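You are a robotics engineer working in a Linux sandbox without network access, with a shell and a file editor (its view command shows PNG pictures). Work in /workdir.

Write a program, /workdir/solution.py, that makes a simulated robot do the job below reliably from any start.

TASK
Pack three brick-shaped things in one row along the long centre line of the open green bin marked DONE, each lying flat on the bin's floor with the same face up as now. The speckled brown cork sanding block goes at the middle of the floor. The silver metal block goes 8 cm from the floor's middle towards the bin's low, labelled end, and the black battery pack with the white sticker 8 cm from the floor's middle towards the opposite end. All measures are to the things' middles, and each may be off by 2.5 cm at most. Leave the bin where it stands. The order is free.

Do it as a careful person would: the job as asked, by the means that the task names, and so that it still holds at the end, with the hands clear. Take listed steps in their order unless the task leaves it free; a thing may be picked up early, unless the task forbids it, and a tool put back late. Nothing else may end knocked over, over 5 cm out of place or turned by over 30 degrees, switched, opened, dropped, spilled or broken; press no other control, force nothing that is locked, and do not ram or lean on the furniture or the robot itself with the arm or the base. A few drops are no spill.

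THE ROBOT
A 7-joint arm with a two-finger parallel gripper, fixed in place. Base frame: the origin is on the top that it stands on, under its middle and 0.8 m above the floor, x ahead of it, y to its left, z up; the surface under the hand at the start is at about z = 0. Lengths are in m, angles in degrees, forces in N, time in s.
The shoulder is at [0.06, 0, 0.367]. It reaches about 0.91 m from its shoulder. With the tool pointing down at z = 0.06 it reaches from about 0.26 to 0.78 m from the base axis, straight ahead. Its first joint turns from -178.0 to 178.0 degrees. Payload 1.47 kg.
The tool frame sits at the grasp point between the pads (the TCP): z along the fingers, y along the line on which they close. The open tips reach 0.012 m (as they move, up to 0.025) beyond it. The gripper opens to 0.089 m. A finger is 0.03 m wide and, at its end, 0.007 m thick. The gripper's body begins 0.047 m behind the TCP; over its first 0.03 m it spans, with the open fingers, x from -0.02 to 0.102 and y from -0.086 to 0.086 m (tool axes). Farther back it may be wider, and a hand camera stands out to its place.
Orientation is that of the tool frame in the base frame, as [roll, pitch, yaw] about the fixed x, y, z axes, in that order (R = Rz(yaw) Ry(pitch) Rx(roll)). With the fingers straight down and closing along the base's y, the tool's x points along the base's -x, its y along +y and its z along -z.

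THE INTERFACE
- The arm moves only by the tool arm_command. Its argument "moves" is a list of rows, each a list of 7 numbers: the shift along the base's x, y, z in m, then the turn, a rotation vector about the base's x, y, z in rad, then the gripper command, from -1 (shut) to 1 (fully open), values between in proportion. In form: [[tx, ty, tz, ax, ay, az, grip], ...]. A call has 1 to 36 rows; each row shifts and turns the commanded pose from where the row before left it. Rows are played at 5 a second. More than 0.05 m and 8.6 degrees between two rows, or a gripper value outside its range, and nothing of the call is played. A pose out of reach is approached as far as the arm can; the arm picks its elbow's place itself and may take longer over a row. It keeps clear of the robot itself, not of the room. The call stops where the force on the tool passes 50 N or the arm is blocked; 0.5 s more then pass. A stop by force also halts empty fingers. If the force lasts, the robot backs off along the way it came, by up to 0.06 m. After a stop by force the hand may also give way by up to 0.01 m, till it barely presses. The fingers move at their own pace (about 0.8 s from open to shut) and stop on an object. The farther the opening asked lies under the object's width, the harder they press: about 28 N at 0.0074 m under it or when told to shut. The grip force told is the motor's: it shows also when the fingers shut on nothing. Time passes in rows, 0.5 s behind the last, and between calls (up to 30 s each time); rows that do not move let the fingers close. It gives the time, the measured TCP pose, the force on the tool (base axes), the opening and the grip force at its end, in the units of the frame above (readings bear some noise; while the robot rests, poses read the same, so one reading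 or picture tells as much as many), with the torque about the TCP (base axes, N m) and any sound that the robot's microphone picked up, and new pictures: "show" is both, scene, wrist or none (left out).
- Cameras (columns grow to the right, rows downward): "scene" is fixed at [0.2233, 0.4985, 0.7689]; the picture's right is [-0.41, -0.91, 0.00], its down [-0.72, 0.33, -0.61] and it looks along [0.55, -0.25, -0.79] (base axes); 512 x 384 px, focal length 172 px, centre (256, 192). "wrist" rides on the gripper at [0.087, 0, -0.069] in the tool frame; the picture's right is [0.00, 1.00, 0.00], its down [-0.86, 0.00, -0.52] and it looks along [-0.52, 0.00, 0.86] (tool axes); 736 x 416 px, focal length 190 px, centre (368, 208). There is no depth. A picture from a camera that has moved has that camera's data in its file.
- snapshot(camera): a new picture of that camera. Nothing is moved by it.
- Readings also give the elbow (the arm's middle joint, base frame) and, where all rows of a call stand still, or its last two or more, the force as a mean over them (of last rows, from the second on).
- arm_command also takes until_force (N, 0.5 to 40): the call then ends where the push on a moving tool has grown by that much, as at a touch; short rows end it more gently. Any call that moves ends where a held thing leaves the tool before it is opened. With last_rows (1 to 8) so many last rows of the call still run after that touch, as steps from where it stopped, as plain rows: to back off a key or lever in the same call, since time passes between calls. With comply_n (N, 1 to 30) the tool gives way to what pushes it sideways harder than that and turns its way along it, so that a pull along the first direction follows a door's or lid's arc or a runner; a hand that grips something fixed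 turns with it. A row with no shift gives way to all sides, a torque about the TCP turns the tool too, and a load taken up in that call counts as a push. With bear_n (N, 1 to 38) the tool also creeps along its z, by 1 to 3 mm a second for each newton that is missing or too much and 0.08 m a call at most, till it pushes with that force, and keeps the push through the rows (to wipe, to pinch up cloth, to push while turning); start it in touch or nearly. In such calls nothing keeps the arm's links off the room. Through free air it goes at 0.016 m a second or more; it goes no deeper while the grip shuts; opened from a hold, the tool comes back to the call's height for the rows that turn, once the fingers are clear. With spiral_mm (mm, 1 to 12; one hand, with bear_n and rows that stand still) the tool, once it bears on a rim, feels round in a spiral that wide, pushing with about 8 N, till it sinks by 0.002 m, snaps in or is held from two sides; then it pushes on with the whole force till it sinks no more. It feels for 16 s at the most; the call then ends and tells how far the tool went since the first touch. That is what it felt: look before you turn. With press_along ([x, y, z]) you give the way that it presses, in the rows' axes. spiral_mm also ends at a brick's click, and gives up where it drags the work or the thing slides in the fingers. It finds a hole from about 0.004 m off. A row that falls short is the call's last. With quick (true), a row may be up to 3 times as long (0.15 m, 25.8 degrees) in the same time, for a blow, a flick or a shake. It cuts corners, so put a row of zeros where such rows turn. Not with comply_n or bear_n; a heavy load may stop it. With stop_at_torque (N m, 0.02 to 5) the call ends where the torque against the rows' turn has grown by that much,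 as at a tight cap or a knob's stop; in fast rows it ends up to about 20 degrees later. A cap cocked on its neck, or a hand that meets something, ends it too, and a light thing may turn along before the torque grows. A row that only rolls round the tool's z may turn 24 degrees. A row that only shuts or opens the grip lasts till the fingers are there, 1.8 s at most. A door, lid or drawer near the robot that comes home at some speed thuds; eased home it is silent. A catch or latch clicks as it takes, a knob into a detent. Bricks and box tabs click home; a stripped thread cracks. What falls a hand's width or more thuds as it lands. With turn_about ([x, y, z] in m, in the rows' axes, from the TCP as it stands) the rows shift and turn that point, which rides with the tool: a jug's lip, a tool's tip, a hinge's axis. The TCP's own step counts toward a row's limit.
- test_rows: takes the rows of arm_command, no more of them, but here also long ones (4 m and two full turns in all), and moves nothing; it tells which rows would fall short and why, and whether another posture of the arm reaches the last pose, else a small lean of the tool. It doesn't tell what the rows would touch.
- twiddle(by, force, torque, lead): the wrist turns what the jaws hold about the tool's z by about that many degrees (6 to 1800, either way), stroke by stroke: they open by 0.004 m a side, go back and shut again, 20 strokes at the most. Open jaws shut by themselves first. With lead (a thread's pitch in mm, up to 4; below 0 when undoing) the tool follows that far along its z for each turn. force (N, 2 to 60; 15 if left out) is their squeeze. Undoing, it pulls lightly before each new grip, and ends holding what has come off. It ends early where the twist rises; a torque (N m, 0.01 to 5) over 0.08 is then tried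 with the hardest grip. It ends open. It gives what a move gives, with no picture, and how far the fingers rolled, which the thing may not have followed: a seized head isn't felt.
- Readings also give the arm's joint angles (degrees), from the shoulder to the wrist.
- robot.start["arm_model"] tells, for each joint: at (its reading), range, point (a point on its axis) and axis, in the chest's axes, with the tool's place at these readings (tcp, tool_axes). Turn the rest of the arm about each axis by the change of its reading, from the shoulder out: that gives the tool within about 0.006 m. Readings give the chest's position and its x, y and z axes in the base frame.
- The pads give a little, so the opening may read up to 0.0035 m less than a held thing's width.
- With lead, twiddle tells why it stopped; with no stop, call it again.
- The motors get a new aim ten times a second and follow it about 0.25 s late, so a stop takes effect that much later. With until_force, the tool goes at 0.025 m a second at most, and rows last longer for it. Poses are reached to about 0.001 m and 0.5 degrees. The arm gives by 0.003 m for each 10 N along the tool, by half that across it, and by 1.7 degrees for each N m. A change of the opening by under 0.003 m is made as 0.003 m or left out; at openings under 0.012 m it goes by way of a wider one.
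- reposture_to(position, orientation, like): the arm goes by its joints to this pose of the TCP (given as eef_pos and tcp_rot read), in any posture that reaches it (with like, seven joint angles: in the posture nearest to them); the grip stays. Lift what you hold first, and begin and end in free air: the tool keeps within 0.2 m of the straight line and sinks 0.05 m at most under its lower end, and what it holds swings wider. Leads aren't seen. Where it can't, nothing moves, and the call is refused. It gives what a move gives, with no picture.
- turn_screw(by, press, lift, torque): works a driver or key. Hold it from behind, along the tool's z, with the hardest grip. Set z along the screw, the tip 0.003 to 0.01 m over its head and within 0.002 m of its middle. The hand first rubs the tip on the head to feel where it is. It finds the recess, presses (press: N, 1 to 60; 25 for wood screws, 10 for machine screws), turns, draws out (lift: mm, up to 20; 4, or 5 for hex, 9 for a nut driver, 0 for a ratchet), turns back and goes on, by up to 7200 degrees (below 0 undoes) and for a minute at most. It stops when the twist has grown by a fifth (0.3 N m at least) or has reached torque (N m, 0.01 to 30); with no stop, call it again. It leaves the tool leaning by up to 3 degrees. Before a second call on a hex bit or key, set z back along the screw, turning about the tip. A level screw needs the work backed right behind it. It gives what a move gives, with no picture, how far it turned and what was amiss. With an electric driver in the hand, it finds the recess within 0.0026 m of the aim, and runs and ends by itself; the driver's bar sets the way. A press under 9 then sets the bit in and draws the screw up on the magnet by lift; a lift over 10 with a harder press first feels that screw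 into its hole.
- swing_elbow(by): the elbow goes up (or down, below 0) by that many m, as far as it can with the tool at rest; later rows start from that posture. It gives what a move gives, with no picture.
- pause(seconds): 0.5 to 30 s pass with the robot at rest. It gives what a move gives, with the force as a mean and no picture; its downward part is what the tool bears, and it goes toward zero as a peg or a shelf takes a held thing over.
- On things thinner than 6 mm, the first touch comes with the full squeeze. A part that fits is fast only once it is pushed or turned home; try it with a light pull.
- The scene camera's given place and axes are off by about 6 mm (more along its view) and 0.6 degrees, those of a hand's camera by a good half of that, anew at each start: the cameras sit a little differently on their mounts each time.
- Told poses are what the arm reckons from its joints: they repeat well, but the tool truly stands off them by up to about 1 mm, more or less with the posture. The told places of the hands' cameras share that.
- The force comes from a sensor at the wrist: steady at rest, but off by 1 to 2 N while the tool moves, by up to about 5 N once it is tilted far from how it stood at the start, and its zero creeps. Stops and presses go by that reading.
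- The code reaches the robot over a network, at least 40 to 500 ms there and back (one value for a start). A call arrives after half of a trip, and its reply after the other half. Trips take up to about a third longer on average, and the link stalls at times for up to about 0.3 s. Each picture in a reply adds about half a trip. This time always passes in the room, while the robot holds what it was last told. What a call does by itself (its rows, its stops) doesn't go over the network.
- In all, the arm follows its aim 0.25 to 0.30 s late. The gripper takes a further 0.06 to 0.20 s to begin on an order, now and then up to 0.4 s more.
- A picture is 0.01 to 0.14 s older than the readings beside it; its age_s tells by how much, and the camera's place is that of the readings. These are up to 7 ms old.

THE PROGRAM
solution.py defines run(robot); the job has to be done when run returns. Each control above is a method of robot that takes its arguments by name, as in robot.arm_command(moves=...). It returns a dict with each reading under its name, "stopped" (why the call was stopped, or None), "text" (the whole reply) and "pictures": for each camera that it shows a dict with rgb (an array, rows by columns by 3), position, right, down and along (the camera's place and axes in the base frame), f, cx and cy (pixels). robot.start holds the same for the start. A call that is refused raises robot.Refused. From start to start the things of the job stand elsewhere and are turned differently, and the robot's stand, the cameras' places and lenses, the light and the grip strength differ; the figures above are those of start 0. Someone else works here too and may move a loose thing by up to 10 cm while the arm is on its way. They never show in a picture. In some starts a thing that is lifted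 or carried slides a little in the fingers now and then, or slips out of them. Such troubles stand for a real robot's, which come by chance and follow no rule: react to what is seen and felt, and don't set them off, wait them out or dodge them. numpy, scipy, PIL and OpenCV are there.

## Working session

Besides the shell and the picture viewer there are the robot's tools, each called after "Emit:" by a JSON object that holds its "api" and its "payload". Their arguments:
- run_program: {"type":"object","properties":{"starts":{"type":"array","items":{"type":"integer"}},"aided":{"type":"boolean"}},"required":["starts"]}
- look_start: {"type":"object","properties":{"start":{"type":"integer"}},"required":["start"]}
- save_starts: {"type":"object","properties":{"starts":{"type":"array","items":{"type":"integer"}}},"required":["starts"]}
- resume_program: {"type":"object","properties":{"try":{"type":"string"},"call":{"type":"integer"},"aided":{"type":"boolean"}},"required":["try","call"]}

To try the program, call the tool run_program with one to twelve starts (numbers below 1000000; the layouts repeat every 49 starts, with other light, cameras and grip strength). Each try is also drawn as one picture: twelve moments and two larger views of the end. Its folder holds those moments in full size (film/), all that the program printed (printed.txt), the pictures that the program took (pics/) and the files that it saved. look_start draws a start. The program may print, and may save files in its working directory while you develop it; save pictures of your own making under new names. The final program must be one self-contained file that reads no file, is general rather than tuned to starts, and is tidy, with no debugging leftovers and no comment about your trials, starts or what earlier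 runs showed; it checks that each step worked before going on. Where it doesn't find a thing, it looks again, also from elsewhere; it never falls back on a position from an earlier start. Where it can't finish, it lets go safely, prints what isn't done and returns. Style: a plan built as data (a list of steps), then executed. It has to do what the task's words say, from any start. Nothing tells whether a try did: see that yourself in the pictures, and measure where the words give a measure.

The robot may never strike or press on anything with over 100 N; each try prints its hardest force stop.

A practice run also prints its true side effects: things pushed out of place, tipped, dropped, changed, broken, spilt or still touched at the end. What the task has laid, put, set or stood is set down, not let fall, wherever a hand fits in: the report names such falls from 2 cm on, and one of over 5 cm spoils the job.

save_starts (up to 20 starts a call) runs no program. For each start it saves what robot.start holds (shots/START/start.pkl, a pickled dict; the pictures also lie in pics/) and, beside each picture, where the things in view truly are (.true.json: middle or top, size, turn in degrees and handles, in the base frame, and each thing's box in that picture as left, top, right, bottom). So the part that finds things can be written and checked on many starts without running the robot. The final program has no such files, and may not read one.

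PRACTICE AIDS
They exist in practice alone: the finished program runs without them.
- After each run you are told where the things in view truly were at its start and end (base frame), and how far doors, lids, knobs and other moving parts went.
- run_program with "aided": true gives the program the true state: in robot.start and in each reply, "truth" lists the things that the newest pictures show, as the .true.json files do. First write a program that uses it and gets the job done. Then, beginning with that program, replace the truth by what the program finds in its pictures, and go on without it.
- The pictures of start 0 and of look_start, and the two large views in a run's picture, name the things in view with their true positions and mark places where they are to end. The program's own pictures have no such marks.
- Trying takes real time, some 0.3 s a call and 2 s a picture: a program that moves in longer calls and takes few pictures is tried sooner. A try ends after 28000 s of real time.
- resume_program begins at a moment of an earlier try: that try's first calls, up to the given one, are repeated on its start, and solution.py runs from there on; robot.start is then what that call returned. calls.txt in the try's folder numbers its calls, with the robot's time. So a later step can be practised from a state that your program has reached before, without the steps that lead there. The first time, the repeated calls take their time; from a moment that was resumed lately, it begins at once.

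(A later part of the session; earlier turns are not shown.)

```bash
cd /workdir && cat src/f_plans.py
```

```text
# ---------------------------------------------------------------- plans

HOVER = 0.07  # how far back along its axis the tool stops for a last look
RELEASE = 0.012  # how much wider than a thing the fingers open to let it go
CLEAR_OF_RIM = BIN_HEIGHT + 0.03
LIFT = 0.03  # how high a thing is lifted off, and from how high it is lowered by feel
SPARES, TIGHT_SPARES = (0.016, 0.03), (0.008, 0.016)  # how much wider than a thing the fingers open to take it
NO_GATE = 4.0  # the cost of bringing a thing in over a high wall


@dataclass
class Plan:
    """A list of steps, each the name of a method of Packer and its arguments."""
    cost: float = np.inf
    steps: list = field(default_factory=list)


def cheapest(plans):
    return min([Plan(), *(plan for plan in plans if plan.cost < IMPOSSIBLE)], key=lambda plan: plan.cost)


def lowest(costs):
    return np.unravel_index(np.argmin(costs), costs.shape)


def turning(tool, tools):
    """A small cost for turning the tool from where it is."""
    return 0.1 * np.linalg.norm((tools - tool)[..., :3, :3], axis=(-2, -1))


def viewpoints(world, spot, extent, earlier=()):
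    """Tool poses from which the hand camera sees a spot well and anew, with their costs."""
    lean, sway, spin, distance = grid(range(-45, 46, 15), (-20, 0, 20), range(-135, 136, 27), (0, 0.06, 0.12, 0.2)).T
    tools = from_polar(polar_place(spot)[0], 0, 0, lean, sway, spin)
    rays = (tools @ frame(pitch=-0.7 * CAMERA_SLANT))[:, :3, 2]
    eyes = spot - rays * (0.14 + 0.75 * extent + distance)[:, None]
    tools[:, :3, 3] = eyes - tools[:, :3, :3] @ HAND_CAMERA
    around = spot + extent / 3 * grid((-1, 0, 1), (-1, 0, 1), (0,))
    hidden = np.min([box.ray_length(eyes[:, None], around - eyes[:, None]) for box in world.screens()
                     if box.distance(spot) > 0], 0) < 0.97
    costs = 8 * hidden.mean(1) + 4 * (1 + rays[:, 2]) + 5 * distance + (sway / 40) ** 2
    for tool in earlier:
        costs += 4 * np.exp(-np.sum((rays - unit(spot - placed(tool, HAND_CAMERA[None]))) ** 2, -1) / 0.4 ** 2)
    return tools, costs + pinch(tools[:, 2, 3], 0.07, 0.13)


@dataclass
class Grips:
    """Ways to grip a thing across one of its widths: tool poses in the thing's frame, and their costs."""
    width: float
    opening: float
    poses: np.ndarray
    costs: np.ndarray

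    def only(self, index):
        return Grips(self.width, self.opening, self.poses[index], self.costs[index])

    def best(self, extra_costs, count, prospects=0):
        order = np.argsort(self.costs + extra_costs + prospects)[:count]
        return Grips(self.width, self.opening, self.poses[order], (self.costs + extra_costs)[order])


def can_span(width):
    return width < FULL_OPENING - 0.012


def grips_on(thing, leans, rolls, offsets, heights, spares=SPARES):
    """Grips across each width that the fingers span. A lean keeps the pads flat on the thing; a roll doesn't."""
    box, face = as_lying(thing)
    size = box.size
    heights = [*heights, size[2] - 0.028] if size[2] > 0.036 else heights
    for turn, width, length in ((0, size[1], size[0]), (90, size[0], size[1])):
        if not can_span(width):
            continue
        side, lean, roll, offset, height = grid((0, 180), leans, rolls, offsets, heights).T
        poses = frame(yaw=turn + side) @ frame(offset * max(length / 2 - 0.01, 0.012), roll=roll, pitch=lean) @ TURNED_DOWN
        poses = backed(poses, tip_reach(width) - 0.006)
        spheres = hand_spheres(width)
        poses[:, 2, 3] += height + 0.004 - size[2] / 2 - placed(poses, spheres[:10, :3])[..., 2].min(1)
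        points = placed(poses, spheres[:, :3])
        depth = size[2] / 2 + 0.003 - np.sort(points[:, :10, 2].reshape(-1, 5, 2), 1)[:, :3].mean(1).max(1)
        palm = Box(np.eye(4), size).distance(points[:, FINGER_SPHERES:]) - spheres[FINGER_SPHERES:, 3]
        costs = (2 * pinch(depth, 0.005, 0.016) + 30 * np.maximum(depth - 0.028, 0) + pinch(palm.min(1), 0.004, 0.01)
                 + pinch(height, 0.002, 0.007) + (lean / 45) ** 2 + np.abs(roll) / 7 + 2 * offset ** 2)
        for opening in sorted({min(width + spare, FULL_OPENING) for spare in spares}):
            grips = Grips(width, opening, inverse(face) @ poses, costs + pinch(opening - width, 0.007, 0.028))
            yield grips.only(costs < IMPOSSIBLE)


def pushed(box, tools, shift, count, friction=0.4):
    """The box's poses as the shut fingers move on from each of these poses by the shift, count times."""
    spheres = hand_spheres(0)[:TIP_SPHERES]
    poses, each = np.repeat(box.pose[None], len(tools), 0), np.arange(len(tools))
    gyration = 0.27 * np.hypot(*box.size[:2])
    for index in range(1, count + 1):
        points = placed(inverse(poses) @ shifted(tools, index * shift), spheres[:, :3])
        nearest = np.clip(points, -box.size / 2, box.size / 2)
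        depths = spheres[:, 3] - np.linalg.norm(nearest - points, axis=-1)
        deepest = each, np.argmax(depths, 1)
        normal = unit((nearest - points)[deepest] * [1, 1, 0])
        tangent, lever = np.cross(UP, normal), np.cross(UP, nearest[deepest]) / gyration
        move = turned(inverse(poses), shift[:, None])[:, 0]
        sticking = move - lever * (dot(lever, move) / (1 + dot(lever, lever)))[:, None]
        slant = np.clip(dot(sticking, tangent) / np.maximum(dot(sticking, normal), 1e-9), -friction, friction)
        force = normal + tangent * slant[:, None]
        force *= (np.maximum(depths[deepest], 0) / np.maximum(1 + dot(lever, normal) * dot(lever, force), 0.5))[:, None]
        poses = poses @ frame(force[:, 0], force[:, 1], yaw=np.degrees(dot(lever, force) / gyration))
        yield poses


@dataclass
class Goals:
    """Poses at which a thing may be set down, their costs, and the poses from which it is carried to them."""
    poses: np.ndarray
    costs: np.ndarray
    gates: np.ndarray = None

    def prospects(self, grips):
        """For each grip, the least cost of a goal at which the fingers point downwards."""
        downwards = grips.poses[:, :3, 2] @ self.poses[:, 2, :3].T < -0.5
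        return np.where(downwards, self.costs, IMPOSSIBLE)


class Planner:
    """Plans the next handling of one thing."""

    def __init__(self, world, thing, tool, tight=False):
        self.world, self.thing, self.tool, self.inside = world, thing, tool, world.in_bin(place_of(thing.pose))
        self.room, self.spares = Room(world, thing, TIGHT_MARGIN if tight else MARGIN), TIGHT_SPARES if tight else SPARES
        self.box, self.face = as_lying(thing)

    @cached_property
    def slots(self):
        """The thing at its place in the bin; from outside it comes in over the low end."""
        thing = self.thing
        x, y, yaw = grid((0, -0.005, 0.005, -0.01, 0.01, -0.015, 0.015), (0, -0.009, 0.009), range(0, 360, 90)).T
        poses = self.world.bin.pose @ frame(thing.slot + x, y, BIN_FLOOR + thing.size[2] / 2, yaw=yaw)
        along_row = thing.size[(yaw // 90 % 2).astype(int)]
        costs = (np.hypot(x, y) / 0.012) ** 2 + np.abs(y) * 30 + IMPOSSIBLE * (np.hypot(x, y) > 0.016)
        costs += self.room.load_strain(thing, poses) + 3 * (along_row > 0.08)
        if thing.slot:  # the fingers need room beside the middle thing
            costs += pinch(np.abs(thing.slot + x) - along_row / 2, 0.052, 0.064)
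        gates = self.world.bin.pose @ frame(-(BIN_LENGTH + along_row) / 2 - 0.035, 0, 0.04 + thing.size[2] / 2, yaw=yaw)
        free = costs < IMPOSSIBLE
        return Goals(poses[free], costs[free], None if self.inside else gates[free])

    def turns_left(self, poses):
        """How often the thing has to be set down on another face till it lies the right way up.

        A top that faces away from the robot adds a part of a turn, as the hand has to come from that side.
        """
        on_side = 1 if can_span(self.thing.size[0]) else 2
        turns = np.array([0, 2, on_side, on_side, 1, 1])[face_of(poses)]
        facing_away = dot(poses[..., :3, 2], unit((place_of(poses) - SHOULDER) * [1, 1, 0]))
        return turns + 0.4 * (turns > 0) * np.maximum(facing_away, 0)

    def asides(self):
        """The thing on free mat nearby, on each of its faces."""
        steps, origin = np.arange(-7, 8) * 0.05, self.thing.pose
        spots = place_of(origin) * [1, 1, 0] + grid(steps, steps, (0,))
        room = np.minimum.reduce([self.room.gap(spots[:, None] + 0.03 * UP, 0), chart_value(self.world.bench.inside, spots),
                                  chart_value(self.world.bench.clutter_gap, spots)])
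        bearing, radius = polar_place(spots)
        costs = (pinch(room, 0.06, 0.14) + IMPOSSIBLE * self.world.in_bin(spots) + np.linalg.norm(spots - place_of(origin), axis=1)
                 + ((radius - 0.48) / 0.2) ** 2 + pinch(180 - np.abs(bearing), 65, 110) + self.room.wall(spots[:, None], 0.12))
        poses = np.vstack([resting_poses(self.thing, spot, np.arange(0, 360, 30) + yaw_of(origin))
                           for spot in spots[np.argsort(costs)[:2]]])
        return Goals(poses, 10 * self.turns_left(poses) + self.room.load_strain(self.thing, poses, 0.04))

    def gate_costs(self, grip_poses, gates, width):
        return self.room.strain(gates @ grip_poses, width, 0.03) + self.room.load_strain(self.thing, gates, 0.03)

    def setting_costs(self, grips, goals):
        """For each grip and goal, the cost of lowering the thing there and letting go."""
        tools, prospects = goals.poses @ grips.poses[:, None], goals.prospects(grips)
        strains = np.zeros(tools.shape[:2])
        for height in (0, 0.025, 0.05, CLEAR_OF_RIM):
            left = np.maximum(strains, prospects) < IMPOSSIBLE
            strains[left] = np.maximum(strains[left], self.room.strain(shifted(tools[left], height * UP), grips.width + RELEASE))
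        if goals.gates is not None:
            gates, same = np.unique(goals.gates, axis=0, return_inverse=True)
            strains += np.minimum(self.gate_costs(grips.poses[:, None], gates, grips.width), NO_GATE)[:, same.ravel()]
        return strains + prospects

    def taking_costs(self, grips, poses, lifted, backs=(0, 0.02, 0.045, HOVER)):
        """For each pose of the thing and each grip, the cost of reaching in and, if so asked, lifting it out."""
        tools = backed(poses[..., None, :, :] @ grips.poses, backs)
        closing = np.vstack([hand_spheres(gap)[:TIP_SPHERES] for gap in np.linspace(grips.width, grips.opening, 3)[:2]])
        caught = self.room.gap(placed(tools[..., 0, :, :], closing[:, :3]), closing[:, 3]) < 0.001
        costs = self.room.strain(tools, grips.opening).max(-1) + IMPOSSIBLE * caught
        if lifted:
            costs += self.room.load_strain(self.thing, tools @ inverse(grips.poses)[:, None], 0.005, -0.005).max(-1)
        return costs

    def reach_in(self, grips, index):
        tool = self.thing.pose @ grips.poses[index]
        return [("travel", backed(tool, HOVER), grips.opening, tool), ("confirm", self.thing), ("advance", tool),
                ("grip", self.thing, grips.width)]

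    def pick(self, goals):
        """Lifts the thing in a grip in which it can also be set down at one of the goals."""
        plans = []
        leans, offsets, heights = (0, -10, 10, -20, 20, -35, 35, -45, 45, -55, 55), (-0.5, 0, 0.5), (0.004, 0.008)
        if self.turns_left(self.thing.pose):
            offsets, heights = (-0.8, -0.4, 0, 0.4, 0.8), (*heights, self.box.size[2] - 0.014)
        for grips in grips_on(self.thing, leans, (-7, 0, 7), offsets, heights, self.spares):
            costs = self.taking_costs(grips, self.thing.pose, True) + turning(self.tool, self.thing.pose @ grips.poses)
            grips = grips.best(costs, 80, goals.prospects(grips).min(1, initial=IMPOSSIBLE))
            costs = grips.costs + self.setting_costs(grips, goals).min(1, initial=IMPOSSIBLE)
            plans.append(Plan(costs.min(), self.reach_in(grips, np.argmin(costs)) + [("lift", self.thing)]))
        return cheapest(plans)

    def deliver(self, grip, width, goals, landmark=None):
        """Carries the held thing to the best of the goals and sets it down there."""
        costs = self.setting_costs(Grips(width, width, grip[None], np.zeros(1)), goals)[0]
        if costs.min(initial=IMPOSSIBLE) >= IMPOSSIBLE:
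            return Plan()
        index = np.argmin(costs + turning(self.tool, goals.poses @ grip))
        tool = goals.poses[index] @ grip
        over = shifted(tool, LIFT * UP)
        steps = [("confirm", landmark)] if landmark else []
        steps += [("travel", over, None, tool), ("lower", goals.poses[index]), ("let_go",)]
        if goals.gates is not None:
            gate = goals.gates[index] @ grip
            direct, *by_gate = (self.room.route(*ends, width, self.thing, grip)[0]
                                for ends in ((self.tool, over), (self.tool, gate), (gate, over)))
            if sum(by_gate) + self.gate_costs(grip, goals.gates[index], width) < direct + 3:
                steps.insert(0, ("travel", gate))
        return Plan(costs[index], steps)

    @cached_property
    def later_grips(self):
        """Grips to judge a place by: those that serve for the bin, and leaning ones that serve for a drag."""
        sets = []
        for grips in grips_on(self.thing, (-20, 0, 20), (0,), (0,), (0.007,)):
            if grips.opening >= min(grips.width + 0.02, FULL_OPENING):
                sets.append(grips.best(np.minimum(self.setting_costs(grips, self.slots).min(1), 14), 6))
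        grips = list(grips_on(self.thing, (-50, -25, 25, 50), (0,), (-0.8, 0.8), (0.005,)))[1]
        return sets + [grips.best(10, 16)]

    def awkwardness(self, poses):
        """What it would cost to pack the thing from these poses; finite even where that can't be done yet."""
        costs = np.min([(self.taking_costs(grips, poses, True, (0, HOVER)) + grips.costs).min(-1)
                        for grips in self.later_grips], 0)
        costs = np.where(costs < IMPOSSIBLE, np.minimum(costs, 25), 25 + 4 * np.log1p(np.maximum(costs - IMPOSSIBLE, 0)))
        return costs + self.room.load_strain(self.thing, poses, 0.03, 0)

    def outlook(self, poses):
        """The cost of shifting the thing to these poses; in the bin, only a clear gain is worth that."""
        costs = self.awkwardness(np.vstack([self.thing.pose[None], poses]))
        return costs[1:] + IMPOSSIBLE * (self.inside & (costs[1:] > costs[0] - 0.5))

    def drag(self):
        """Grips the thing where that is possible and draws it over the mat to a better place."""
        thing, share = self.thing, np.linspace(0, 1, 7)
        heading, distance, turn = grid(np.radians(range(0, 360, 30)), (0.04, 0.09, 0.15), (-60, -30, 0, 30, 60)).T[..., None]
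        ways = frame(distance * share * np.cos(heading), distance * share * np.sin(heading)) @ (
            self.box.pose @ frame(yaw=turn * share) @ self.face)
        costs = (self.room.load_strain(thing, ways[:, 1:], 0.012, 0).max(1) + self.outlook(ways[:, -1])
                 + 5 * distance[:, 0] + np.abs(turn[:, 0]) / 120)
        ways, costs = ways[np.argsort(costs)[:70]], np.sort(costs)[:70]
        plans = []
        rolls, offsets = (-15, -8, 0, 8, 15), (-0.95, -0.5, 0, 0.5, 0.95)
        for grips in grips_on(thing, range(-60, 61, 10), rolls, offsets, (0.003, 0.007), self.spares):
            grips = grips.best(self.taking_costs(grips, thing.pose, False), 14)
            if grips.costs[0] >= IMPOSSIBLE:
                continue
            tools = ways[:, None] @ grips.poses[:, None]
            totals = costs[:, None] + grips.costs / 2 + np.maximum(
                self.room.strain(tools[:, :, 1:], grips.width).max(-1),
                self.room.strain(backed(tools[:, :, -1], (0, 0.03, HOVER)), grips.width + RELEASE).max(-1)) / 2
            totals[totals > IMPOSSIBLE / 2 - 1] = np.inf
            way, index = lowest(totals)
            path = [*shifted(tools[way, index], 0.002 * UP), tools[way, index, -1]]
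            plans.append(Plan(totals.min() + 3, self.reach_in(grips, index) + [
                ("slide", path, thing, ways[way, -1]), ("let_go",)]))
        return cheapest(plans)

    def push_starts(self):
        """Poses of the shut fingers beside the thing, each with the direction into its nearest side."""
        box, spheres = self.box, hand_spheres(0)
        side, along, gap, height, lean, spin = grid(range(4), (-0.8, -0.4, 0, 0.4, 0.8), (0.011, 0.016, 0.023, 0.034), (0.005, 0.014),
                                                    (-45, -25, 0, 25, 38, 50), (-90, 0, 90, 180)).T
        depth, breadth = box.size[side.astype(int) % 2] / 2, box.size[1 - side.astype(int) % 2] / 2
        beside = box.pose @ frame(yaw=90 * side) @ frame(depth + gap, along * breadth)
        tools = from_polar(yaw_of(beside) if self.inside else polar_place(place_of(box.pose))[0], 0, 0, lean, 0, spin)
        tools[:, :3, 3] = place_of(beside)
        tools = backed(tools, tip_reach(0) - 0.003)
        tools[:, 2, 3] += height + 0.004 - placed(tools, spheres[:10, :3])[..., 2].min(1)
        costs = self.room.strain(backed(tools, (0, HOVER)), 0).max(-1) + (lean / 60) ** 2
        points = placed(backed(tools, (0, 0.015, 0.03)), spheres[:, :3])
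        costs += pinch((box.distance(points) - spheres[:, 3]).min((1, 2)), 0.75 * self.room.least, 0.007)
        keep = (costs < IMPOSSIBLE) & (height < box.size[2] - 0.012)
        return tools[keep], yaw_of(beside[keep]) + 180, costs[keep]

    def push(self):
        """Nudges the thing with the shut fingers, where no grip reaches it."""
        tools, inward, costs = self.push_starts()
        if not len(tools):
            return Plan()
        index, slant = grid(range(len(tools)), (-50, -25, 0, 25, 50)).T
        tools, costs, stride = tools[index.astype(int)], costs[index.astype(int)], 0.0025
        shift = stride * frame(yaw=inward[index.astype(int)] + slant)[:, :3, 0]
        plans, in_the_way = [], np.zeros(len(tools))
        for count, poses in enumerate(pushed(self.box, tools, shift, 48), 1):
            if count % 8:
                continue
            ends, headings, poses = shifted(tools, count * shift), yaw_of(poses), poses @ self.face
            in_the_way = np.maximum(in_the_way, self.room.strain(backed(ends, (0, HOVER)), 0).max(-1)
                                    + self.room.load_strain(self.thing, poses, 0.012, 0))
            free = np.flatnonzero(in_the_way < IMPOSSIBLE)
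            if not len(free):
                break
            outcomes = np.round(np.c_[poses[free, :2, 3] / 0.01, headings[free] / 10])
            _, first, same = np.unique(outcomes, axis=0, return_index=True, return_inverse=True)
            totals = (costs + in_the_way)[free] / 2 + self.outlook(poses[free[first]])[same.ravel()]
            best = free[np.argmin(totals)]
            plans.append(Plan(totals.min() + 5 + 10 * count * stride, [
                ("travel", backed(tools[best], HOVER), 0.0, tools[best]), ("confirm", self.thing), ("advance", tools[best]),
                ("slide", [ends[best], shifted(ends[best], -2 * shift[best])], self.thing, poses[best]), ("let_go",)]))
        return cheapest(plans)

    def is_worth_shifting(self):
        """Whether the thing lies flat on a face, and has to be turned over or could be set in its place."""
        return self.box.pose[2, 2] > 0.99 and (self.turns_left(self.thing.pose) or any(
            self.setting_costs(grips, self.slots).min(initial=IMPOSSIBLE) < IMPOSSIBLE
            for grips in grips_on(self.thing, (-20, 0, 20), (0,), (-0.5, 0, 0.5), (0.008,))))

    def picks(self):
        """A pick for the bin; failing that, one that takes the thing out of the bin or turns it over."""
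        plan, turns_left = self.pick(self.slots), self.turns_left(self.thing.pose)
        if plan.steps or not (self.inside or turns_left):
            return plan
        asides = self.asides()
        asides.costs[self.turns_left(asides.poses) > turns_left + (0.5 if self.inside else -0.1)] = IMPOSSIBLE
        return self.pick(asides)

    def next_handling(self):
        """A pick if there is an easy one; else the best way to a pose that allows one."""
        plans, awkward = [self.picks()], self.inside or self.turns_left(self.thing.pose)
        for plan, good_enough in ((self.drag, 10), (self.push, 18)):
            if cheapest(plans).cost > (IMPOSSIBLE if awkward else good_enough) and self.is_worth_shifting():
                plans.append(plan())
        return cheapest(plans)
```

```bash
cd /workdir && cat src/g_run.py src/z_dev.py; cat lg.sh res.py
```

```text
# ---------------------------------------------------------------- doing it

ALLOWED_ERROR, AIMED_ERROR = 0.025, 0.019
MAX_ROWS, MAX_HANDLINGS, MAX_DELIVERIES = 36, 30, 4


class Setback(Exception):
    """A step didn't work out, so the handling has to be planned anew."""


class NotFound(Exception):
    """The search for a thing has come to nothing."""


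class Arm:
    """Moves the tool through poses and keeps the latest readings."""

    def __init__(self, robot):
        self.robot, self.opening = robot, FULL_OPENING
        self.take(robot.start)

    def take(self, reply):
        self.tool = frame(*reply["eef_pos"], *reply["tcp_rot"])
        self.width, self.joints, self.elbow = reply["gripper_width"], np.array(reply["joint angles"]), np.array(reply["elbow"])
        return reply["stopped"]

    def call(self, control, **arguments):
        """Uses one of the robot's controls; returns why it stopped early or was refused, if so."""
        try:
            return self.take(control(**arguments))
        except self.robot.Refused as refusal:
            return str(refusal)

    def rows(self, poses, stride, degrees):
        rows, grip = [], float(np.clip(2 * self.opening / FULL_OPENING - 1, -1, 1))
        for last, pose in zip([self.tool, *poses], poses):
            shift, turn = place_of(pose) - place_of(last), Rotation.from_matrix((pose @ inverse(last))[:3, :3])
            count = 1 + int(max(np.linalg.norm(shift) / stride, np.degrees(turn.magnitude()) / degrees))
            rows += [[*(shift / count).tolist(), *(turn.as_rotvec() / count).tolist(), grip]] * count
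        return rows

    def reaches(self, poses):
        kept = np.unique(np.linspace(0, len(poses) - 1, MAX_ROWS).round().astype(int))
        try:
            return "fall short" not in self.robot.test_rows(moves=self.rows([poses[i] for i in kept], 4, 180))["text"]
        except self.robot.Refused:
            return False

    def move(self, poses, stride=0.04, **options):
        """Moves through the poses; returns why the arm stopped early, if it did."""
        rows = self.rows(poses, stride, 8)
        for first in range(0, len(rows), MAX_ROWS):
            stopped = self.call(self.robot.arm_command, moves=rows[first:first + MAX_ROWS], **options)
            if stopped:
                return stopped

    def swing(self, tool):
        """Goes by the joints to this pose, with the elbow up."""
        angles = Rotation.from_matrix(tool[:3, :3]).as_euler("xyz", degrees=True)
        return self.call(self.robot.reposture_to, position=place_of(tool).tolist(), orientation=angles.tolist(),
                         like=posture(tool)[0].tolist())

    def raise_elbow(self):
        """Brings the elbow back up, where the plans take it to be."""
        if np.linalg.norm(self.elbow - posture(self.tool)[1]) > 0.08:
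            return self.call(self.robot.swing_elbow, by=0.3)

    def open_to(self, opening):
        if abs(opening - self.opening) > 1e-4:
            self.opening = opening
            self.move([self.tool])

    def off_posture(self, degrees):
        return np.abs(self.joints - posture(self.tool)[0])[:3].max() > degrees

    def off_pose(self, tool):
        return np.linalg.norm((self.tool - tool)[:3] * [0.05, 0.05, 0.05, 1]) > 0.005

    def picture(self, camera):
        return self.robot.snapshot(camera=camera)["pictures"][camera]


class Packer:
    """Carries out the steps; each one checks its own outcome and raises Setback if that is wrong."""

    def __init__(self, robot):
        self.robot, self.arm, self.world = robot, Arm(robot), World()
        self.held = self.grip_pose = self.grip_width = None
        self.askew = False  # the held thing didn't come to rest as its grip promised
        self.deliveries = 0  # how often the hand has set out to lay the held thing down
        self.tight = False  # the running handling could only be planned with tight margins
        self.way_out = None  # direction and height by which the hand leaves a tight place
        self.correction = np.eye(4)  # what the last look changed about the running plan's poses
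        self.mount_errors = []

    def carry_out(self, steps):
        try:
            for action, *arguments in steps:
                getattr(self, action)(*arguments)
        finally:
            self.correction = np.eye(4)

    # looking

    def hand_view(self, picture):
        view = View(picture, (self.arm.tool, self.arm.width))
        if len(self.mount_errors) < 7 and self.held is None:
            self.mount_errors.append(mount_error(view))
        view.correct(np.median(self.mount_errors, 0))
        return view

    def observe(self):
        self.check_grip(self.arm.call(self.robot.pause, seconds=0.5))
        view = self.hand_view(self.arm.picture("wrist"))
        if self.held:
            self.held.pose = self.arm.tool @ inverse(self.grip_pose)
        self.world.update(view, self.held)
        return view

    def survey(self):
        pictures = self.robot.start["pictures"]
        self.world.update(View(pictures["scene"]))
        self.world.update(self.hand_view(pictures["wrist"]))

    def look_at(self, spot, extent, earlier):
        """Takes a view of the spot, from elsewhere than the earlier tool poses; None if there is no way to one."""
        arm, room = self.arm, Room(self.world)
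        for _ in range(4):
            tools, costs = viewpoints(self.world, spot, extent, earlier)
            costs += room.strain(tools, FULL_OPENING, 0.05) + turning(arm.tool, tools)
            swings = costs + room.swing_strain(arm.joints, tools, arm.opening)
            by_joints = arm.off_posture(20) and swings.min() < costs.min() + 5
            if costs.min() >= IMPOSSIBLE:
                break
            earlier.append(tools[np.argmin(swings if by_joints else costs)])
            try:
                if by_joints:
                    self.swing(earlier[-1])
                self.travel(earlier[-1], FULL_OPENING)
                return self.observe()
            except Setback as setback:
                print(f"Going for a look: {setback}.")

    def examine(self, thing, earlier):
        """Looks at the thing from near, and from several sides if it may have tumbled."""
        views, thing.doubt, thing.support = [], max(thing.doubt, 2 * CONFIRMED), 0
        for _ in range(4 if thing.disturbed else 1):
            view = self.look_at(place_of(thing.pose), thing.size[0], earlier)
            views += [view] if view else []
            if thing.disturbed and len(views) > 1:
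                self.world.seek_tumbled(thing, views[-3:])
                if thing.doubt <= CONFIRMED:
                    return

    def locate(self, thing):
        """Finds the thing's pose anew; if it isn't where it was, searches the bench for it."""
        world, earlier = self.world, []
        world.bench.searched[:] = False
        for _ in range(24):
            if thing.pose is None:
                world.update(View(self.arm.picture("scene")))
            if thing.pose is None:
                spot = world.next_to_search(thing, place_of(self.arm.tool))
                if spot is None:
                    break
                self.look_at(spot, 0.3, earlier)
            else:
                spot = place_of(thing.pose)
                self.examine(thing, earlier)
                if thing.doubt <= CONFIRMED:
                    return
            if thing.support == 0:
                world.bench.searched |= np.linalg.norm(CHART - spot[:2], axis=-1) < 0.06
                if thing.pose is not None:
                    world.forget(thing)
        raise NotFound(f"the {thing.name} wasn't found")

    def confirm(self, thing):
        """A last look before the hand goes in; small changes correct the plan, large ones end it."""
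        before, corners = thing.pose, CORNERS * thing.size
        self.observe()
        if thing.doubt > CONFIRMED or np.abs(placed(thing.pose, corners) - placed(before, corners)).max() > 0.007:
            raise Setback(f"the {thing.name} isn't where it was")
        self.correction = thing.pose @ inverse(before)

    def check_grip(self, stopped):
        if self.held and (self.arm.width < self.grip_width - 0.007 or "left the tool" in str(stopped)):
            thing, self.held = self.held, None
            pose = self.arm.tool @ inverse(self.grip_pose)
            thing.pose = frame(*self.world.resting_at(thing, place_of(pose)), yaw=yaw_of(pose))
            thing.doubt, thing.support, thing.disturbed = 0.05, 0, True
            self.way_out = self.way_out or (UP, max(self.arm.tool[2, 3], CLEAR_OF_RIM))
            raise Setback(f"the {thing.name} slipped out of the fingers")

    # moving

    def arrive(self, stopped, tool):
        self.check_grip(stopped)
        if stopped or self.arm.off_pose(tool):
            self.world.failed.append(tool)
            raise Setback(stopped or "the arm fell short")

    def swing(self, goal):
        self.arrive(self.arm.swing(goal), goal)

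    def unwind(self, room):
        """Brings the arm back to the posture that the plans take it to have, in place or a little higher."""
        arm = self.arm
        goals = shifted(arm.tool, np.arange(0, 0.16, 0.03)[:, None] * UP)
        costs = room.swing_strain(arm.joints, goals, arm.width, self.held, self.grip_pose)
        if arm.off_posture(20) and costs.min() < IMPOSSIBLE:
            self.check_grip(arm.swing(goals[np.argmin(costs)]))
            if not arm.off_posture(20):
                raise Setback("the arm had to change its posture")

    def travel(self, goal, opening=None, beyond=None):
        """Goes through free air to the goal, provided that the arm also reaches the pose beyond it."""
        arm, room = self.arm, Room(self.world, without=self.held)
        goal, beyond = self.correction @ goal, self.correction @ (goal if beyond is None else beyond)
        opening = arm.opening if opening is None else opening
        cost, route = room.route(arm.tool, goal, max(opening, arm.width), self.held, self.grip_pose)
        if cost == np.inf or not self.follow(route, opening, beyond):
            if self.held is None and room.swing_strain(arm.joints, goal, max(opening, arm.width)) < IMPOSSIBLE:
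                self.swing(goal)
            else:
                self.unwind(room)
            if arm.off_pose(goal) or not self.follow(np.array([goal, goal]), opening, beyond):
                self.arrive("there is no way to that pose", beyond)

    def follow(self, route, opening, beyond):
        """Goes along the route in legs, with the elbow kept up; False at a leg that the arm can't take."""
        arm, swept = self.arm, np.cumsum(np.abs(np.diff(polar_place(place_of(route))[0])))
        legs = np.split(route[1:], np.flatnonzero(np.diff(swept // (swept[-1] / (1 + swept[-1] // 50) + 1))) + 1)
        for leg in legs:
            self.check_grip(arm.raise_elbow())
            if not arm.reaches([*leg, beyond] if leg is legs[-1] else leg):
                return False
            arm.opening = opening
            self.arrive(arm.move(leg), leg[-1])
        return True

    def advance(self, tool):
        tool = self.correction @ tool
        self.way_out = (-tool[:3, 2], self.arm.tool[2, 3])
        self.arrive(self.arm.move([backed(tool, HOVER)]) or self.arm.move([tool], until_force=5), tool)

    def grip(self, thing, width):
        self.grip_width = width
        self.arm.open_to(width - 0.015)
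        if not -0.006 < self.arm.width - width < 0.008:
            thing.disturbed = True
            raise Setback(f"the fingers didn't get hold of the {thing.name}")

    def lift(self, thing):
        """Lifts the thing off; if the hand is held back, the thing is to be put straight down again."""
        self.held, self.grip_pose = thing, inverse(thing.pose) @ self.arm.tool
        self.askew, self.deliveries, thing.set_down = False, np.inf, False
        (direction, _), self.way_out = self.way_out, None
        goal = shifted(self.arm.tool, direction * LIFT / direction[2])
        self.arrive(self.arm.move([goal], 0.015), goal)
        thing.pose, self.deliveries = self.arm.tool @ inverse(self.grip_pose), 0

    def slide(self, path, thing, outcome):
        path = self.correction @ np.array(path)
        thing.pose, thing.doubt, thing.disturbed = self.correction @ outcome, 0.05, True
        self.arrive(self.arm.move(path, until_force=14), path[-1])

    def lower(self, pose):
        """Lowers the held thing to this pose till it is felt to rest."""
        pose = self.correction @ pose
        tool = pose @ self.grip_pose
        self.way_out = (UP, self.arm.tool[2, 3])
        stopped = self.arm.move([shifted(tool, -0.012 * UP)], 0.003, until_force=3)
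        self.check_grip(stopped)
        self.askew = self.arm.tool[2, 3] > tool[2, 3] + 0.014
        if not stopped or self.askew and self.world.in_bin(place_of(pose)):
            self.askew = True
            raise Setback(f"the {self.held.name} didn't come to rest where it should")
        thing, self.held, self.way_out = self.held, None, (UP, tool[2, 3] + CLEAR_OF_RIM)
        thing.pose, thing.set_down, thing.disturbed = pose, True, self.askew or face_of(pose) > 0

    def let_go(self):
        if self.grip_width is not None:
            self.arm.open_to(min(max(self.grip_width, self.arm.width) + RELEASE, FULL_OPENING))
        self.grip_width = None
        self.back_out()

    def back_out(self):
        (direction, height), self.way_out = self.way_out, None
        goal = shifted(self.arm.tool, direction * max(height - self.arm.tool[2, 3], 0) / direction[2])
        self.arrive(self.arm.move([goal], 0.015), goal)

    def recover(self):
        """Gets the hand out of a tight place after a setback."""
        if self.way_out is not None:
            self.carry_out([("back_out",) if self.held else ("let_go",)])
        if self.held:
            self.held.pose = self.arm.tool @ inverse(self.grip_pose)

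    def put_down_here(self):
        """The last resort for a held thing: straight down till it rests, then let go."""
        thing, height = self.held, self.arm.tool[2, 3]
        self.check_grip(self.arm.move([shifted(self.arm.tool, -height * UP)], 0.004, until_force=3))
        self.held, self.way_out = None, (UP, max(height, CLEAR_OF_RIM))
        thing.pose, thing.doubt, thing.disturbed = self.arm.tool @ inverse(self.grip_pose), 0.05, True
        self.let_go()

    # the job

    def is_packed(self, thing, error=AIMED_ERROR):
        return thing.set_down and thing is not self.held and self.world.slot_error(thing) < error

    def delivery(self):
        """Where the held thing goes: to its place if that can be done, else onto free mat, else straight down."""
        planner = Planner(self.world, self.held, self.arm.tool, self.tight)
        hold, plan = (self.grip_pose, self.grip_width), Plan()
        self.deliveries += 1
        if self.deliveries <= MAX_DELIVERIES and self.world.bin.doubt <= CONFIRMED and not self.askew:
            plan = planner.deliver(*hold, planner.slots, self.world.bin)
        if self.deliveries <= 2 * MAX_DELIVERIES and not plan.steps:
            plan = planner.deliver(*hold, planner.asides())
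        return plan if plan.steps else Plan(0, [("put_down_here",)])

    def next_plan(self, thing):
        world = self.world
        if self.held:
            return self.delivery()
        if world.bin.doubt > CONFIRMED:
            self.locate(world.bin)
        self.locate(thing)
        if self.is_packed(thing) or world.bin.doubt > CONFIRMED:
            return Plan(0)
        plan = Planner(world, thing, self.arm.tool).next_handling()
        self.tight = not plan.steps
        return Planner(world, thing, self.arm.tool, tight=True).next_handling() if self.tight else plan

    def pack(self, thing):
        """Plans and carries out handlings till the thing is seen in its place, or nothing more can be tried."""
        self.world.failed.clear()
        for attempt in itertools.count():
            try:
                self.recover()
                if attempt >= MAX_HANDLINGS and self.held is None:
                    return
                plan = self.next_plan(thing)
                if self.is_packed(thing) or plan.cost == np.inf:
                    return
                self.carry_out(plan.steps)
            except Setback as setback:
                print(f"Packing the {thing.name}: {setback}; planning anew.")
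            except NotFound as missing:
                print(f"Packing the {thing.name}: {missing}.")
                return

    def inspect(self):
        """A look at the whole bin from above."""
        if self.world.bin.pose is not None:
            self.look_at(place_of(self.world.bin.pose), BIN_LENGTH, [])

    def put_right(self):
        """Packs whatever the inspection didn't show in its place."""
        left = [thing for thing in self.world.bricks if not self.is_packed(thing)]
        self.carry_out([("pack", thing) for thing in left] + [("inspect",)] * bool(left))

    def report(self):
        undone = [thing.name for thing in self.world.bricks if not self.is_packed(thing, ALLOWED_ERROR)]
        print("Not done: " + ", ".join(f"the {name} isn't in its place" for name in undone) + "." if undone
              else "All three things lie in their places in the bin.")


def run(robot):
    packer = Packer(robot)
    battery, cork, silver = packer.world.bricks
    packer.carry_out([("survey",), ("inspect",), ("pack", battery), ("pack", cork), ("pack", silver),
                      ("inspect",), ("put_right",), ("put_right",), ("report",)])


# ======== DEV LOGGING (not part of the final program) ========
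import time as _time
np.set_printoptions(suppress=True, precision=3, linewidth=200)
_NAMES = {'cork sanding block': ('sanding block', 0), 'silver block': ('hinge block', 0), 'battery pack': ('battery pack', 90), 'bin': ('parts bin', 90)}
_S = {'truth': {}, 't': 0, 'n': 0}
_VERBOSE = VERBOSE_FLAG
import builtins as _b
def print(*a, **k):
    with open('log.txt', 'a') as f: _b.print(*a, file=f)
    if str(a[0]).startswith(('Not done', 'CRASH')): _b.print(*a)
_run = run
def run(robot):
    import traceback
    try: _run(robot)
    except Exception:
        print(traceback.format_exc()); print('CRASH', traceback.format_exc()[-200:])


def _wrap_method(cls, name, before=None, after=None):
    old = getattr(cls, name)
    def new(self, *a, **k):
        if before: before(self, *a, **k)
        r = old(self, *a, **k)
        if after: after(self, r, *a, **k)
        return r
    setattr(cls, name, new)


def _pic(self, camera):
    r = self.robot.snapshot(camera=camera)
    _S['truth'] = {t['name']: t for t in r.get('truth', [])}
    _S['n'] += 1
    import json
    with open('views.jsonl', 'a') as f: f.write(json.dumps({'n': _S['n'], 'cam': camera, 'tool': self.tool.tolist(), 'w': self.width, 'truth': _S['truth'], 'pos': list(map(float, r['pictures'][camera]['position'])), 'held': bool(self.opening < self.width - 0.003)}) + '\n')
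    return r['pictures'][camera]
Arm.picture = _pic


def _take(self, r, reply):
    _S['t'] = reply['time_s']; _S['reply'] = reply
    if reply['stopped']: print('      stop:', reply['stopped'].replace('the force on the tool changed by as much as was ask', 'TOUCH' + ' ' * 60)[:50].strip(), reply['eef_pos'], 'F', reply['force'], 'w', reply['gripper_width'])
_wrap_method(Arm, 'take', after=_take)


def _upd(self, r, view, held=None):
    o = '    pic%d %s' % (_S['n'], 'W' if view.hand else 'S')
    for th in self.things:
        n, dy = _NAMES[th.name]
        if th.pose is None: o += ' | %s --' % th.name[:3]; continue
        o += ' | %s d%.0f s%.2f' % (th.name[:3], min(th.doubt * 1000, 99), th.support)
        if n in _S['truth']:
            T = _S['truth'][n]; e = (place_of(th.pose) - T['centre']) * 1000
            o += ' e(%.0f,%.0f%s)%.0f' % (e[0], e[1], '' if th.is_bin else ',%.0f' % e[2], wrap(yaw_of(th.pose) - T['yaw'] - dy, 360 if th.is_bin else 180))
            if T['tilt'] > 1: o += ' TILT%.0f' % T['tilt']
        elif not _S['truth']: o += ' (%.3f,%.3f)' % tuple(place_of(th.pose)[:2])
    if _VERBOSE: print(o)
_wrap_method(World, 'update', after=_upd)
_wrap_method(Packer, 'travel', after=lambda s, r, g, *a: _VERBOSE and print('  t%.0f at' % _S['t'], np.round(to_polar(g), 2), 'dq', np.round(s.arm.joints - posture(s.arm.tool)[0])))
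_wrap_method(Packer, 'swing', after=lambda s, r, g: _VERBOSE and print('  t%.0f swung' % _S['t']))
_wrap_method(Packer, 'grip', after=lambda s, r, th, w: _VERBOSE and print('  grip w %.4f of %.3f' % (s.arm.width, w), _S['reply']['finger_force'], 'F', _S['reply']['force']))
_wrap_method(Packer, 'lower', after=lambda s, r, pose: print('  rest dz %.1f' % (1000 * (s.arm.tool - pose @ s.grip_pose)[2, 3])))
_wrap_method(Arm, 'raise_elbow', before=lambda s: _S.update(e=(np.linalg.norm(s.elbow - posture(s.tool)[1]), _S['t'], s.tool)), after=lambda s, r: _VERBOSE and _S['e'][0] > .08 and print('    elbow %.2f -> %.2f in %.1fs, tool moved %.1f' % (_S['e'][0], np.linalg.norm(s.elbow - posture(s.tool)[1]), _S['t'] - _S['e'][1], 1000 * np.linalg.norm(place_of(s.tool - _S['e'][2]))), 'dq', np.round(s.joints - posture(s.tool)[0])))
def _tum(s, r, th, views):
    n, dy = _NAMES[th.name]; T = _S['truth'].get(n)
    print('    tumbled fit', th.name[:3], 'd%.0f s%.2f' % (th.doubt * 1000, th.support), 'face', face_of(th.pose), 'tilt %.0f' % np.degrees(np.arccos(min(th.pose[2, 2], 1))), *(('e', np.round((place_of(th.pose) - T['centre']) * 1000), 'true tilt', T['tilt']) if T else ()))
_wrap_method(World, 'seek_tumbled', after=_tum)
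def _plan(s, p, th):
    ks = [x[0] for x in p.steps]
    kind = 'pick' if 'lift' in ks else 'deliver' if 'lower' in ks else 'down' if 'put_down_here' in ks else 'drag' if 'grip' in ks else 'push' if ks else 'err %.4f' % s.world.slot_error(th)
    x = ''
    if 'advance' in ks: x = np.round(to_polar(p.steps[2][1]), 2)
    if 'lower' in ks:
        rel = inverse(s.world.bin.pose) @ p.steps[ks.index('lower')][1]; x = '%s yaw %.0f face %d %s' % (np.round(rel[:2, 3] * 1000), yaw_of(rel), face_of(rel), 'gate' if ks.count('travel') > 1 else 'over')
    if 'slide' in ks:
        o = p.steps[ks.index('slide')][3]; x = '%s move %s %.0f' % (x, np.round(place_of(o - th.pose)[:2], 3), wrap(yaw_of(o) - yaw_of(th.pose)))
    print('t%.0f PLAN' % _S['t'], th.name[:6], '%.1f' % p.cost, kind, x)
_wrap_method(Packer, 'next_plan', after=_plan)
_wrap_method(Arm, 'reaches', after=lambda s, r, poses: r or print('      test_rows:', s.robot.test_rows(moves=s.rows([poses[i] for i in np.unique(np.linspace(0, len(poses) - 1, MAX_ROWS).round().astype(int))], 4, 180))['text'][:300], len(poses)))
#!/bin/bash
# lg.sh run : compact logs
for d in runs/$1*; do echo "== ${d#runs/}"; grep -v "^    pic\| at \[\|TOUCH\|grip w\|swung\|elbow\|rest dz -\?[0-2]\.\|All three" $d/log.txt | sed 's/Packing the //; s/; planning anew.//; s/cork sanding block/cork/g; s/battery pack/battery/g; s/silver block/silver/g; s/  */ /g' | cut -c1-${2:-130}; done
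# res.py run-prefix : outcome from the last truths of aided runs
import json,sys,glob,numpy as np
for d in sorted(r for a in sys.argv[1:] for r in glob.glob(f'runs/{a}*')):
    first={};last={}
    for l in open(d+'/views.jsonl'):
        for n,t in json.loads(l)['truth'].items(): first.setdefault(n,t);last[n]=t
    b=last['parts bin'];a=np.radians(b['yaw']+90);u=np.array([np.cos(a),np.sin(a)]);o=''
    for n,s in(('battery pack',.08),('sanding block',0),('hinge block',-.08)):
        t=last.get(n);o+=' %s %s'%(n[:3],'?' if t is None else '%.0f%s'%(1000*np.linalg.norm(np.array(t['centre'][:2])-b['centre'][:2]-s*u),' TILT%d'%t['tilt'] if t['tilt']>1 else ''))
    m=1000*np.linalg.norm(np.array(b['centre'])-first['parts bin']['centre'])
    print(d[5:],o,'BIN MOVED %.0f'%m if m>1.5 else '')
```

```bash
cd /workdir && ls runs | tail -15 && cut -c1-190 runs/022_start90/log.txt | grep -v "^    pic" | head -150
```

```text
021_start91
021_start94
021_start96
021_start97
022_start134
022_start139
022_start140
022_start49
022_start64
022_start69
022_start90
022_start92
022_start93
022_start95
023_start90
  t8 swung
  t9 at [ 43.72   0.37   0.24 -14.96   1.04 131.12] dq [-9.  0.  9.  0.  0. -0. -0.]
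  t13 at [ 50.55   0.52   0.13 -15.    -0.29 136.09] dq [-10.   1.  12.  -0.  -8.   0.   5.]
t14 PLAN batter 4.5 drag [51.58  0.48  0.04  0.   -0.   30.9 ] move [0.15 0.  ] 0
  t23 at [51.58  0.48  0.11  0.   -0.   30.9 ] dq [ 4.  0. -4. -0.  3.  0. -2.]
  grip w 0.0499 of 0.050 28.2 F [1.3, -0.2, 1.8]
  t42 at [39.31  0.54  0.13 15.    0.18 27.67] dq [ 6.  0. -5. -0.  7.  0. -5.]
  t51 at [  41.62    0.56    0.13   15.     -0.37 -109.37] dq [ 32.   5. -30.  -2.  39.   5. -28.]
    tumbled fit bat d3 s0.97 face 0 tilt 0 e [-2. -0. -1.] true tilt 0
t52 PLAN batter 0.9 pick [ 40.24   0.58   0.04  -0.     0.   -47.37]
  t56 at [ 40.24   0.58   0.11  -0.     0.   -47.37] dq [ 18.   2. -20.  -1.  20.   2. -13.]
  grip w 0.0751 of 0.075 27.7 F [0.0, -1.1, 0.8]
t64 PLAN batter 0.3 deliver [85.  0.] yaw -90 face 0 over
  t71 at [ 51.32   0.28   0.07   0.08   0.06 -54.14] dq [ 21.   1. -15.  -1.  22.   1. -15.]
      stop: stopped in row 11: TOUCH [0.2334, 0.2171, 0.0424] F [-0.2, 0.0, -2.0] w 0.0748
  rest dz 3.4
  t79 swung
  t80 at [ 50.14   0.28   0.2   -0.     0.   -52.73] dq [-1.  0.  2. -0.  1. -0. -1.]
t81 PLAN batter 0.0 err 0.0022 
  t87 at [ 5.55  0.49  0.15 15.    0.    0.  ] dq [ 17.   1. -15.  -0.  16.   1. -12.]
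t88 PLAN cork s 0.7 pick [ 5.21  0.53  0.03  0.    0.   85.17]
  t93 at [ 5.21  0.53  0.1   0.    0.   85.17] dq [ 3.  0. -4. -0.  3.  0. -2.]
  grip w 0.0621 of 0.062 27.9 F [0.3, 0.4, 0.9]
t101 PLAN cork s 0.5 deliver [-5.  0.] yaw -90 face 0 gate
  t104 at [24.3   0.5   0.07  0.36  0.27 62.93] dq [ 3.  0. -3.  0.  3. -0. -2.]
      stop: stopped in row 8: the held thing left the tool; th [0.3697, 0.2119, 0.0934] F [-0.3, 0.3, 0.1] w 0.0473
Packing the cork sanding block: the cork sanding block slipped out of the fingers; planning anew.
  t112 at [34.06  0.34  0.15 15.    0.09 27.35] dq [-2.  0.  2. -0.  2. -0. -1.]
  t120 at [ 33.81   0.33   0.15  15.    -0.21 -81.77] dq [-21.  -1.  28.  -1.  24.   1. -17.]
    tumbled fit cor d4 s0.89 face 1 tilt 180 e [-1.  0.  0.] true tilt 180
t121 PLAN cork s 12.2 pick [ 36.7    0.38   0.05 -18.87 -30.04  55.67]
  t129 at [ 41.66   0.4    0.1  -21.48 -28.33  50.33] dq [-35.   7.  37.  -3. -22.  11.  18.]
  grip w 0.0621 of 0.062 28.2 F [-0.3, 0.8, 0.4]
t137 PLAN cork s 10.1 deliver [-256.  130.] yaw 100 face 5 over
    elbow 0.10 -> 0.05 in 1.6s, tool moved 0.2 dq [-17.   2.  17.  -2. -14.   5.  12.]
      stop: stopped in row 5: the held thing left the tool; th [0.4061, 0.213, 0.1486] F [-0.4, 0.5, -0.1] w 0.0473
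Packing the cork sanding block: the cork sanding block slipped out of the fingers; planning anew.
  t144 swung
  t145 at [29.44  0.39  0.16  0.    0.   54.56] dq [-2.  0.  2. -0. -0.  0.  0.]
  t151 at [ 37.33   0.36   0.15  15.     0.18 108.69] dq [-1.  0.  2. -0.  2.  0. -1.]
    tumbled fit cor d4 s0.92 face 1 tilt 180 e [-1. -1.  0.] true tilt 180
t152 PLAN cork s 12.1 pick [37.16  0.39  0.05 27.57 22.47 36.2 ]
  t157 at [32.92  0.36  0.1  25.93 24.38 40.33] dq [  45.  -14.  -21.   -4.  157.   65. -124.]
  grip w 0.0621 of 0.062 27.6 F [0.2, 0.1, 0.5]
t165 PLAN cork s 10.1 deliver [-258.  126.] yaw 82 face 4 over
    elbow 0.13 -> 0.13 in 1.2s, tool moved 0.3 dq [  43.  -14.  -22.   -6.  159.   72. -126.]
      stop: stopped in row 20: the held thing left the tool; t [0.5502, 0.1854, 0.1112] F [-0.1, 0.7, -0.1] w 0.0473
Packing the cork sanding block: the cork sanding block slipped out of the fingers; planning anew.
  t176 swung
  t177 at [18.18  0.47  0.15 15.    0.07 27.25] dq [-1.  0.  0. -0. -0.  0.  0.]
  t184 at [ 14.38   0.45   0.15  15.    -0.13 -54.47] dq [ 13.   0. -12.  -0.  10.   0.  -7.]
    tumbled fit cor d3 s0.95 face 1 tilt 180 e [-2.  0.  0.] true tilt 180
t185 PLAN cork s 10.8 pick [  13.03    0.49    0.03    8.95   33.98 -105.74]
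  t190 at [   8.36    0.48    0.09    5.79   34.58 -100.14] dq [  6.   0.  -5.  -2.  11.   3. -11.]
  grip w 0.0621 of 0.062 27.6 F [0.5, 0.2, 0.7]
t198 PLAN cork s 10.0 deliver [-274.  101.] yaw 93 face 4 over
  t201 at [  12.48    0.54    0.09  -17.4   -53.37 -111.39] dq [ 29.  10. -42.   1.  35. -12. -13.]
      stop: stopped in row 13: TOUCH [0.5857, 0.1169, 0.0614] F [-0.1, 0.6, 0.7] w 0.0621
  rest dz -1.1
  t210 swung
  t211 at [  15.43    0.59    0.3   -16.64  -18.68 -112.94] dq [ 1. -0. -2.  0.  1. -0.  0.]
  t216 at [  10.97    0.5     0.19   15.     -0.1  -135.37] dq [ 4.  0. -4.  0.  2. -0. -1.]
    tumbled fit cor d6 s0.95 face 4 tilt 90 e [-1.  2.  0.] true tilt 90
t217 PLAN cork s 6.0 pick [ 9.59  0.53  0.11 12.02 54.1  75.27]
      stop: stopped in row 12: the arm was blocked (forearm on [0.5879, 0.0373, 0.1712] F [0.0, 0.2, 0.0] w 0.0887
Packing the cork sanding block: stopped in row 12: the arm was blocked (forearm on something outside); the commanded pose is now the measured one; planning anew.
  t232 swung
  t233 at [ 5.4   0.53  0.18 -1.98 19.91 59.79] dq [-2.  0.  3. -0.  1. -0. -3.]
  t239 at [10.56  0.43  0.15 45.    0.2  27.2 ] dq [-43.   9.  47.  -1.  20.  -3. -29.]
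    tumbled fit cor d5 s0.95 face 5 tilt 90 e [-1.  0.  0.] true tilt 90
t240 PLAN cork s 8.2 pick [   9.47    0.53    0.11   14.54   53.66 -107.85]
    elbow 0.10 -> 0.04 in 3.1s, tool moved 0.1 dq [-23.   2.  25.  -0.   9.  -1. -13.]
      stop: stopped in row 23: the arm was blocked; the comman [0.5594, 0.0444, 0.1674] F [-0.2, 0.3, -0.2] w 0.0887
Packing the cork sanding block: stopped in row 23: the arm was blocked; the commanded pose is now the measured one; planning anew.
  t252 swung
  t253 at [21.24  0.36  0.32 29.58 -5.24 98.86] dq [ 0.  0. -0. -0. -1. -0.  1.]
  t261 at [10.72  0.49  0.19 15.    0.   -0.  ] dq [-7.  0.  7.  0. -3. -0.  3.]
    tumbled fit cor d5 s0.92 face 5 tilt 90 e [-1.  0.  0.] true tilt 90
t262 PLAN cork s 5.8 pick [  11.93    0.54    0.11  -18.72  -52.73 -113.06]
  t269 at [  17.71    0.55    0.15  -25.49  -50.55 -121.69] dq [ 14.   2. -22.   0.  16.  -6.  -3.]
  grip w 0.0621 of 0.062 28.0 F [0.0, 0.5, 0.0]
t277 PLAN cork s 4.1 deliver [-5.  0.] yaw 180 face 0 over
  t284 at [ 33.75   0.38   0.06 -29.42  19.87 -30.92] dq [-8.  0.  9. -0. -3. -1.  1.]
      stop: stopped in row 10: TOUCH [0.3725, 0.2089, 0.0369] F [-0.1, 0.2, 0.1] w 0.0621
  rest dz 6.7
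  t296 at [  39.52    0.38    0.15  -15.      0.13 -135.49] dq [-2.  0.  2.  0. -1. -0.  0.]
t298 PLAN cork s 0.0 err 0.0034 
  t303 at [ 15.67   0.7    0.11  15.    -0.15 -27.57] dq [-5.  0.  6. -0. -8.  0.  4.]
t304 PLAN silver 4.1 pick [  14.72    0.74    0.03   12.21   17.39 -107.39]
  t309 at [  13.07    0.72    0.1    11.7    17.74 -105.69] dq [-2.  0.  4. -0. -1. -0. -2.]
  grip w 0.0713 of 0.070 27.8 F [-0.8, -1.0, 0.9]
t317 PLAN silver 0.6 deliver [-85.   0.] yaw -90 face 0 gate
  t321 at [ 24.44   0.49   0.07 -14.56  15.46 -26.64] dq [-17.   2.  19.   0. -14.  -2.   7.]
  t325 at [ 31.08   0.4    0.07 -12.68  17.02 -33.36] dq [-22.   2.  22.   0. -12.  -2.   7.]
      stop: stopped in row 12: TOUCH [0.4082, 0.2084, 0.0357] F [-0.3, 0.1, -1.5] w 0.0713
  rest dz 0.5
  t334 swung
  t336 at [  33.7     0.41    0.12   -0.      0.   -110.12] dq [-2.  0.  2. -0. -1. -0.  0.]
t337 PLAN silver 0.0 err 0.0066 
  t340 at [  35.69    0.37    0.24  -14.97   -1.03 -131.14] dq [-3.  0.  3.  0. -0. -0.  0.]
All three things lie in their places in the bin.
```

```bash
cd /workdir && ls runs/022_start90 runs/022_start90/film runs/023_start90 runs/023_start90/* | head -90; cat runs/023_start90/printed.txt | head -30
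```

```text
runs/023_start90/calls.txt
runs/023_start90/film.png
runs/023_start90/printed.txt
runs/023_start90/solution.py

runs/022_start90:
calls.txt
film
film.png
log.txt
pics
printed.txt
solution.py
views.jsonl

runs/022_start90/film:
00_0s.png
01_23s.png
02_51s.png
03_71s.png
04_88s.png
05_104s.png
06_136s.png
07_163s.png
08_195s.png
09_232s.png
10_291s.png
11_341s.png

runs/023_start90:
calls.txt
film
film.png
printed.txt
solution.py

runs/023_start90/film:
00_0s.png
01_23s.png
02_37s.png
03_56s.png
04_77s.png
05_88s.png
06_104s.png
07_120s.png
08_144s.png
09_172s.png
10_195s.png
11_227s.png
[-52.3, 39.3, 48.0, 115.2, 19.0, 43.9, -62.7] [0.2209, -0.1439, 0.571] [0.5784, 0.0483, 0.1641] [-146.0, -25.5, 30.0] None
```

Emit:
{"api": "look_start", "payload": {"start": 90}}

```text
time_s: 0.0
eef_pos: [0.4435, -0.1319, 0.3088]
tcp_rot: [179.9, 0.0, -179.9]
force: [0.0, 0.0, 0.0]
torque: [0.0, 0.0, 0.0]
gripper_width: 0.0887
finger_force: 0.1
joint angles: [-106.6, -51.1, 70.1, 127.9, 48.0, 79.9, 122.2]
elbow: [0.1688, 0.1941, 0.5649]
chest position: [0.0002, 0.0001, 0.367]
chest axes: [[1.0, 0.0, 0.0], [0.0, 1.0, 0.0], [0.0, 0.0, 1.0]]
pictures: runs/024_start90/pics/000_scene.png, runs/024_start90/pics/000_wrist.png
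```

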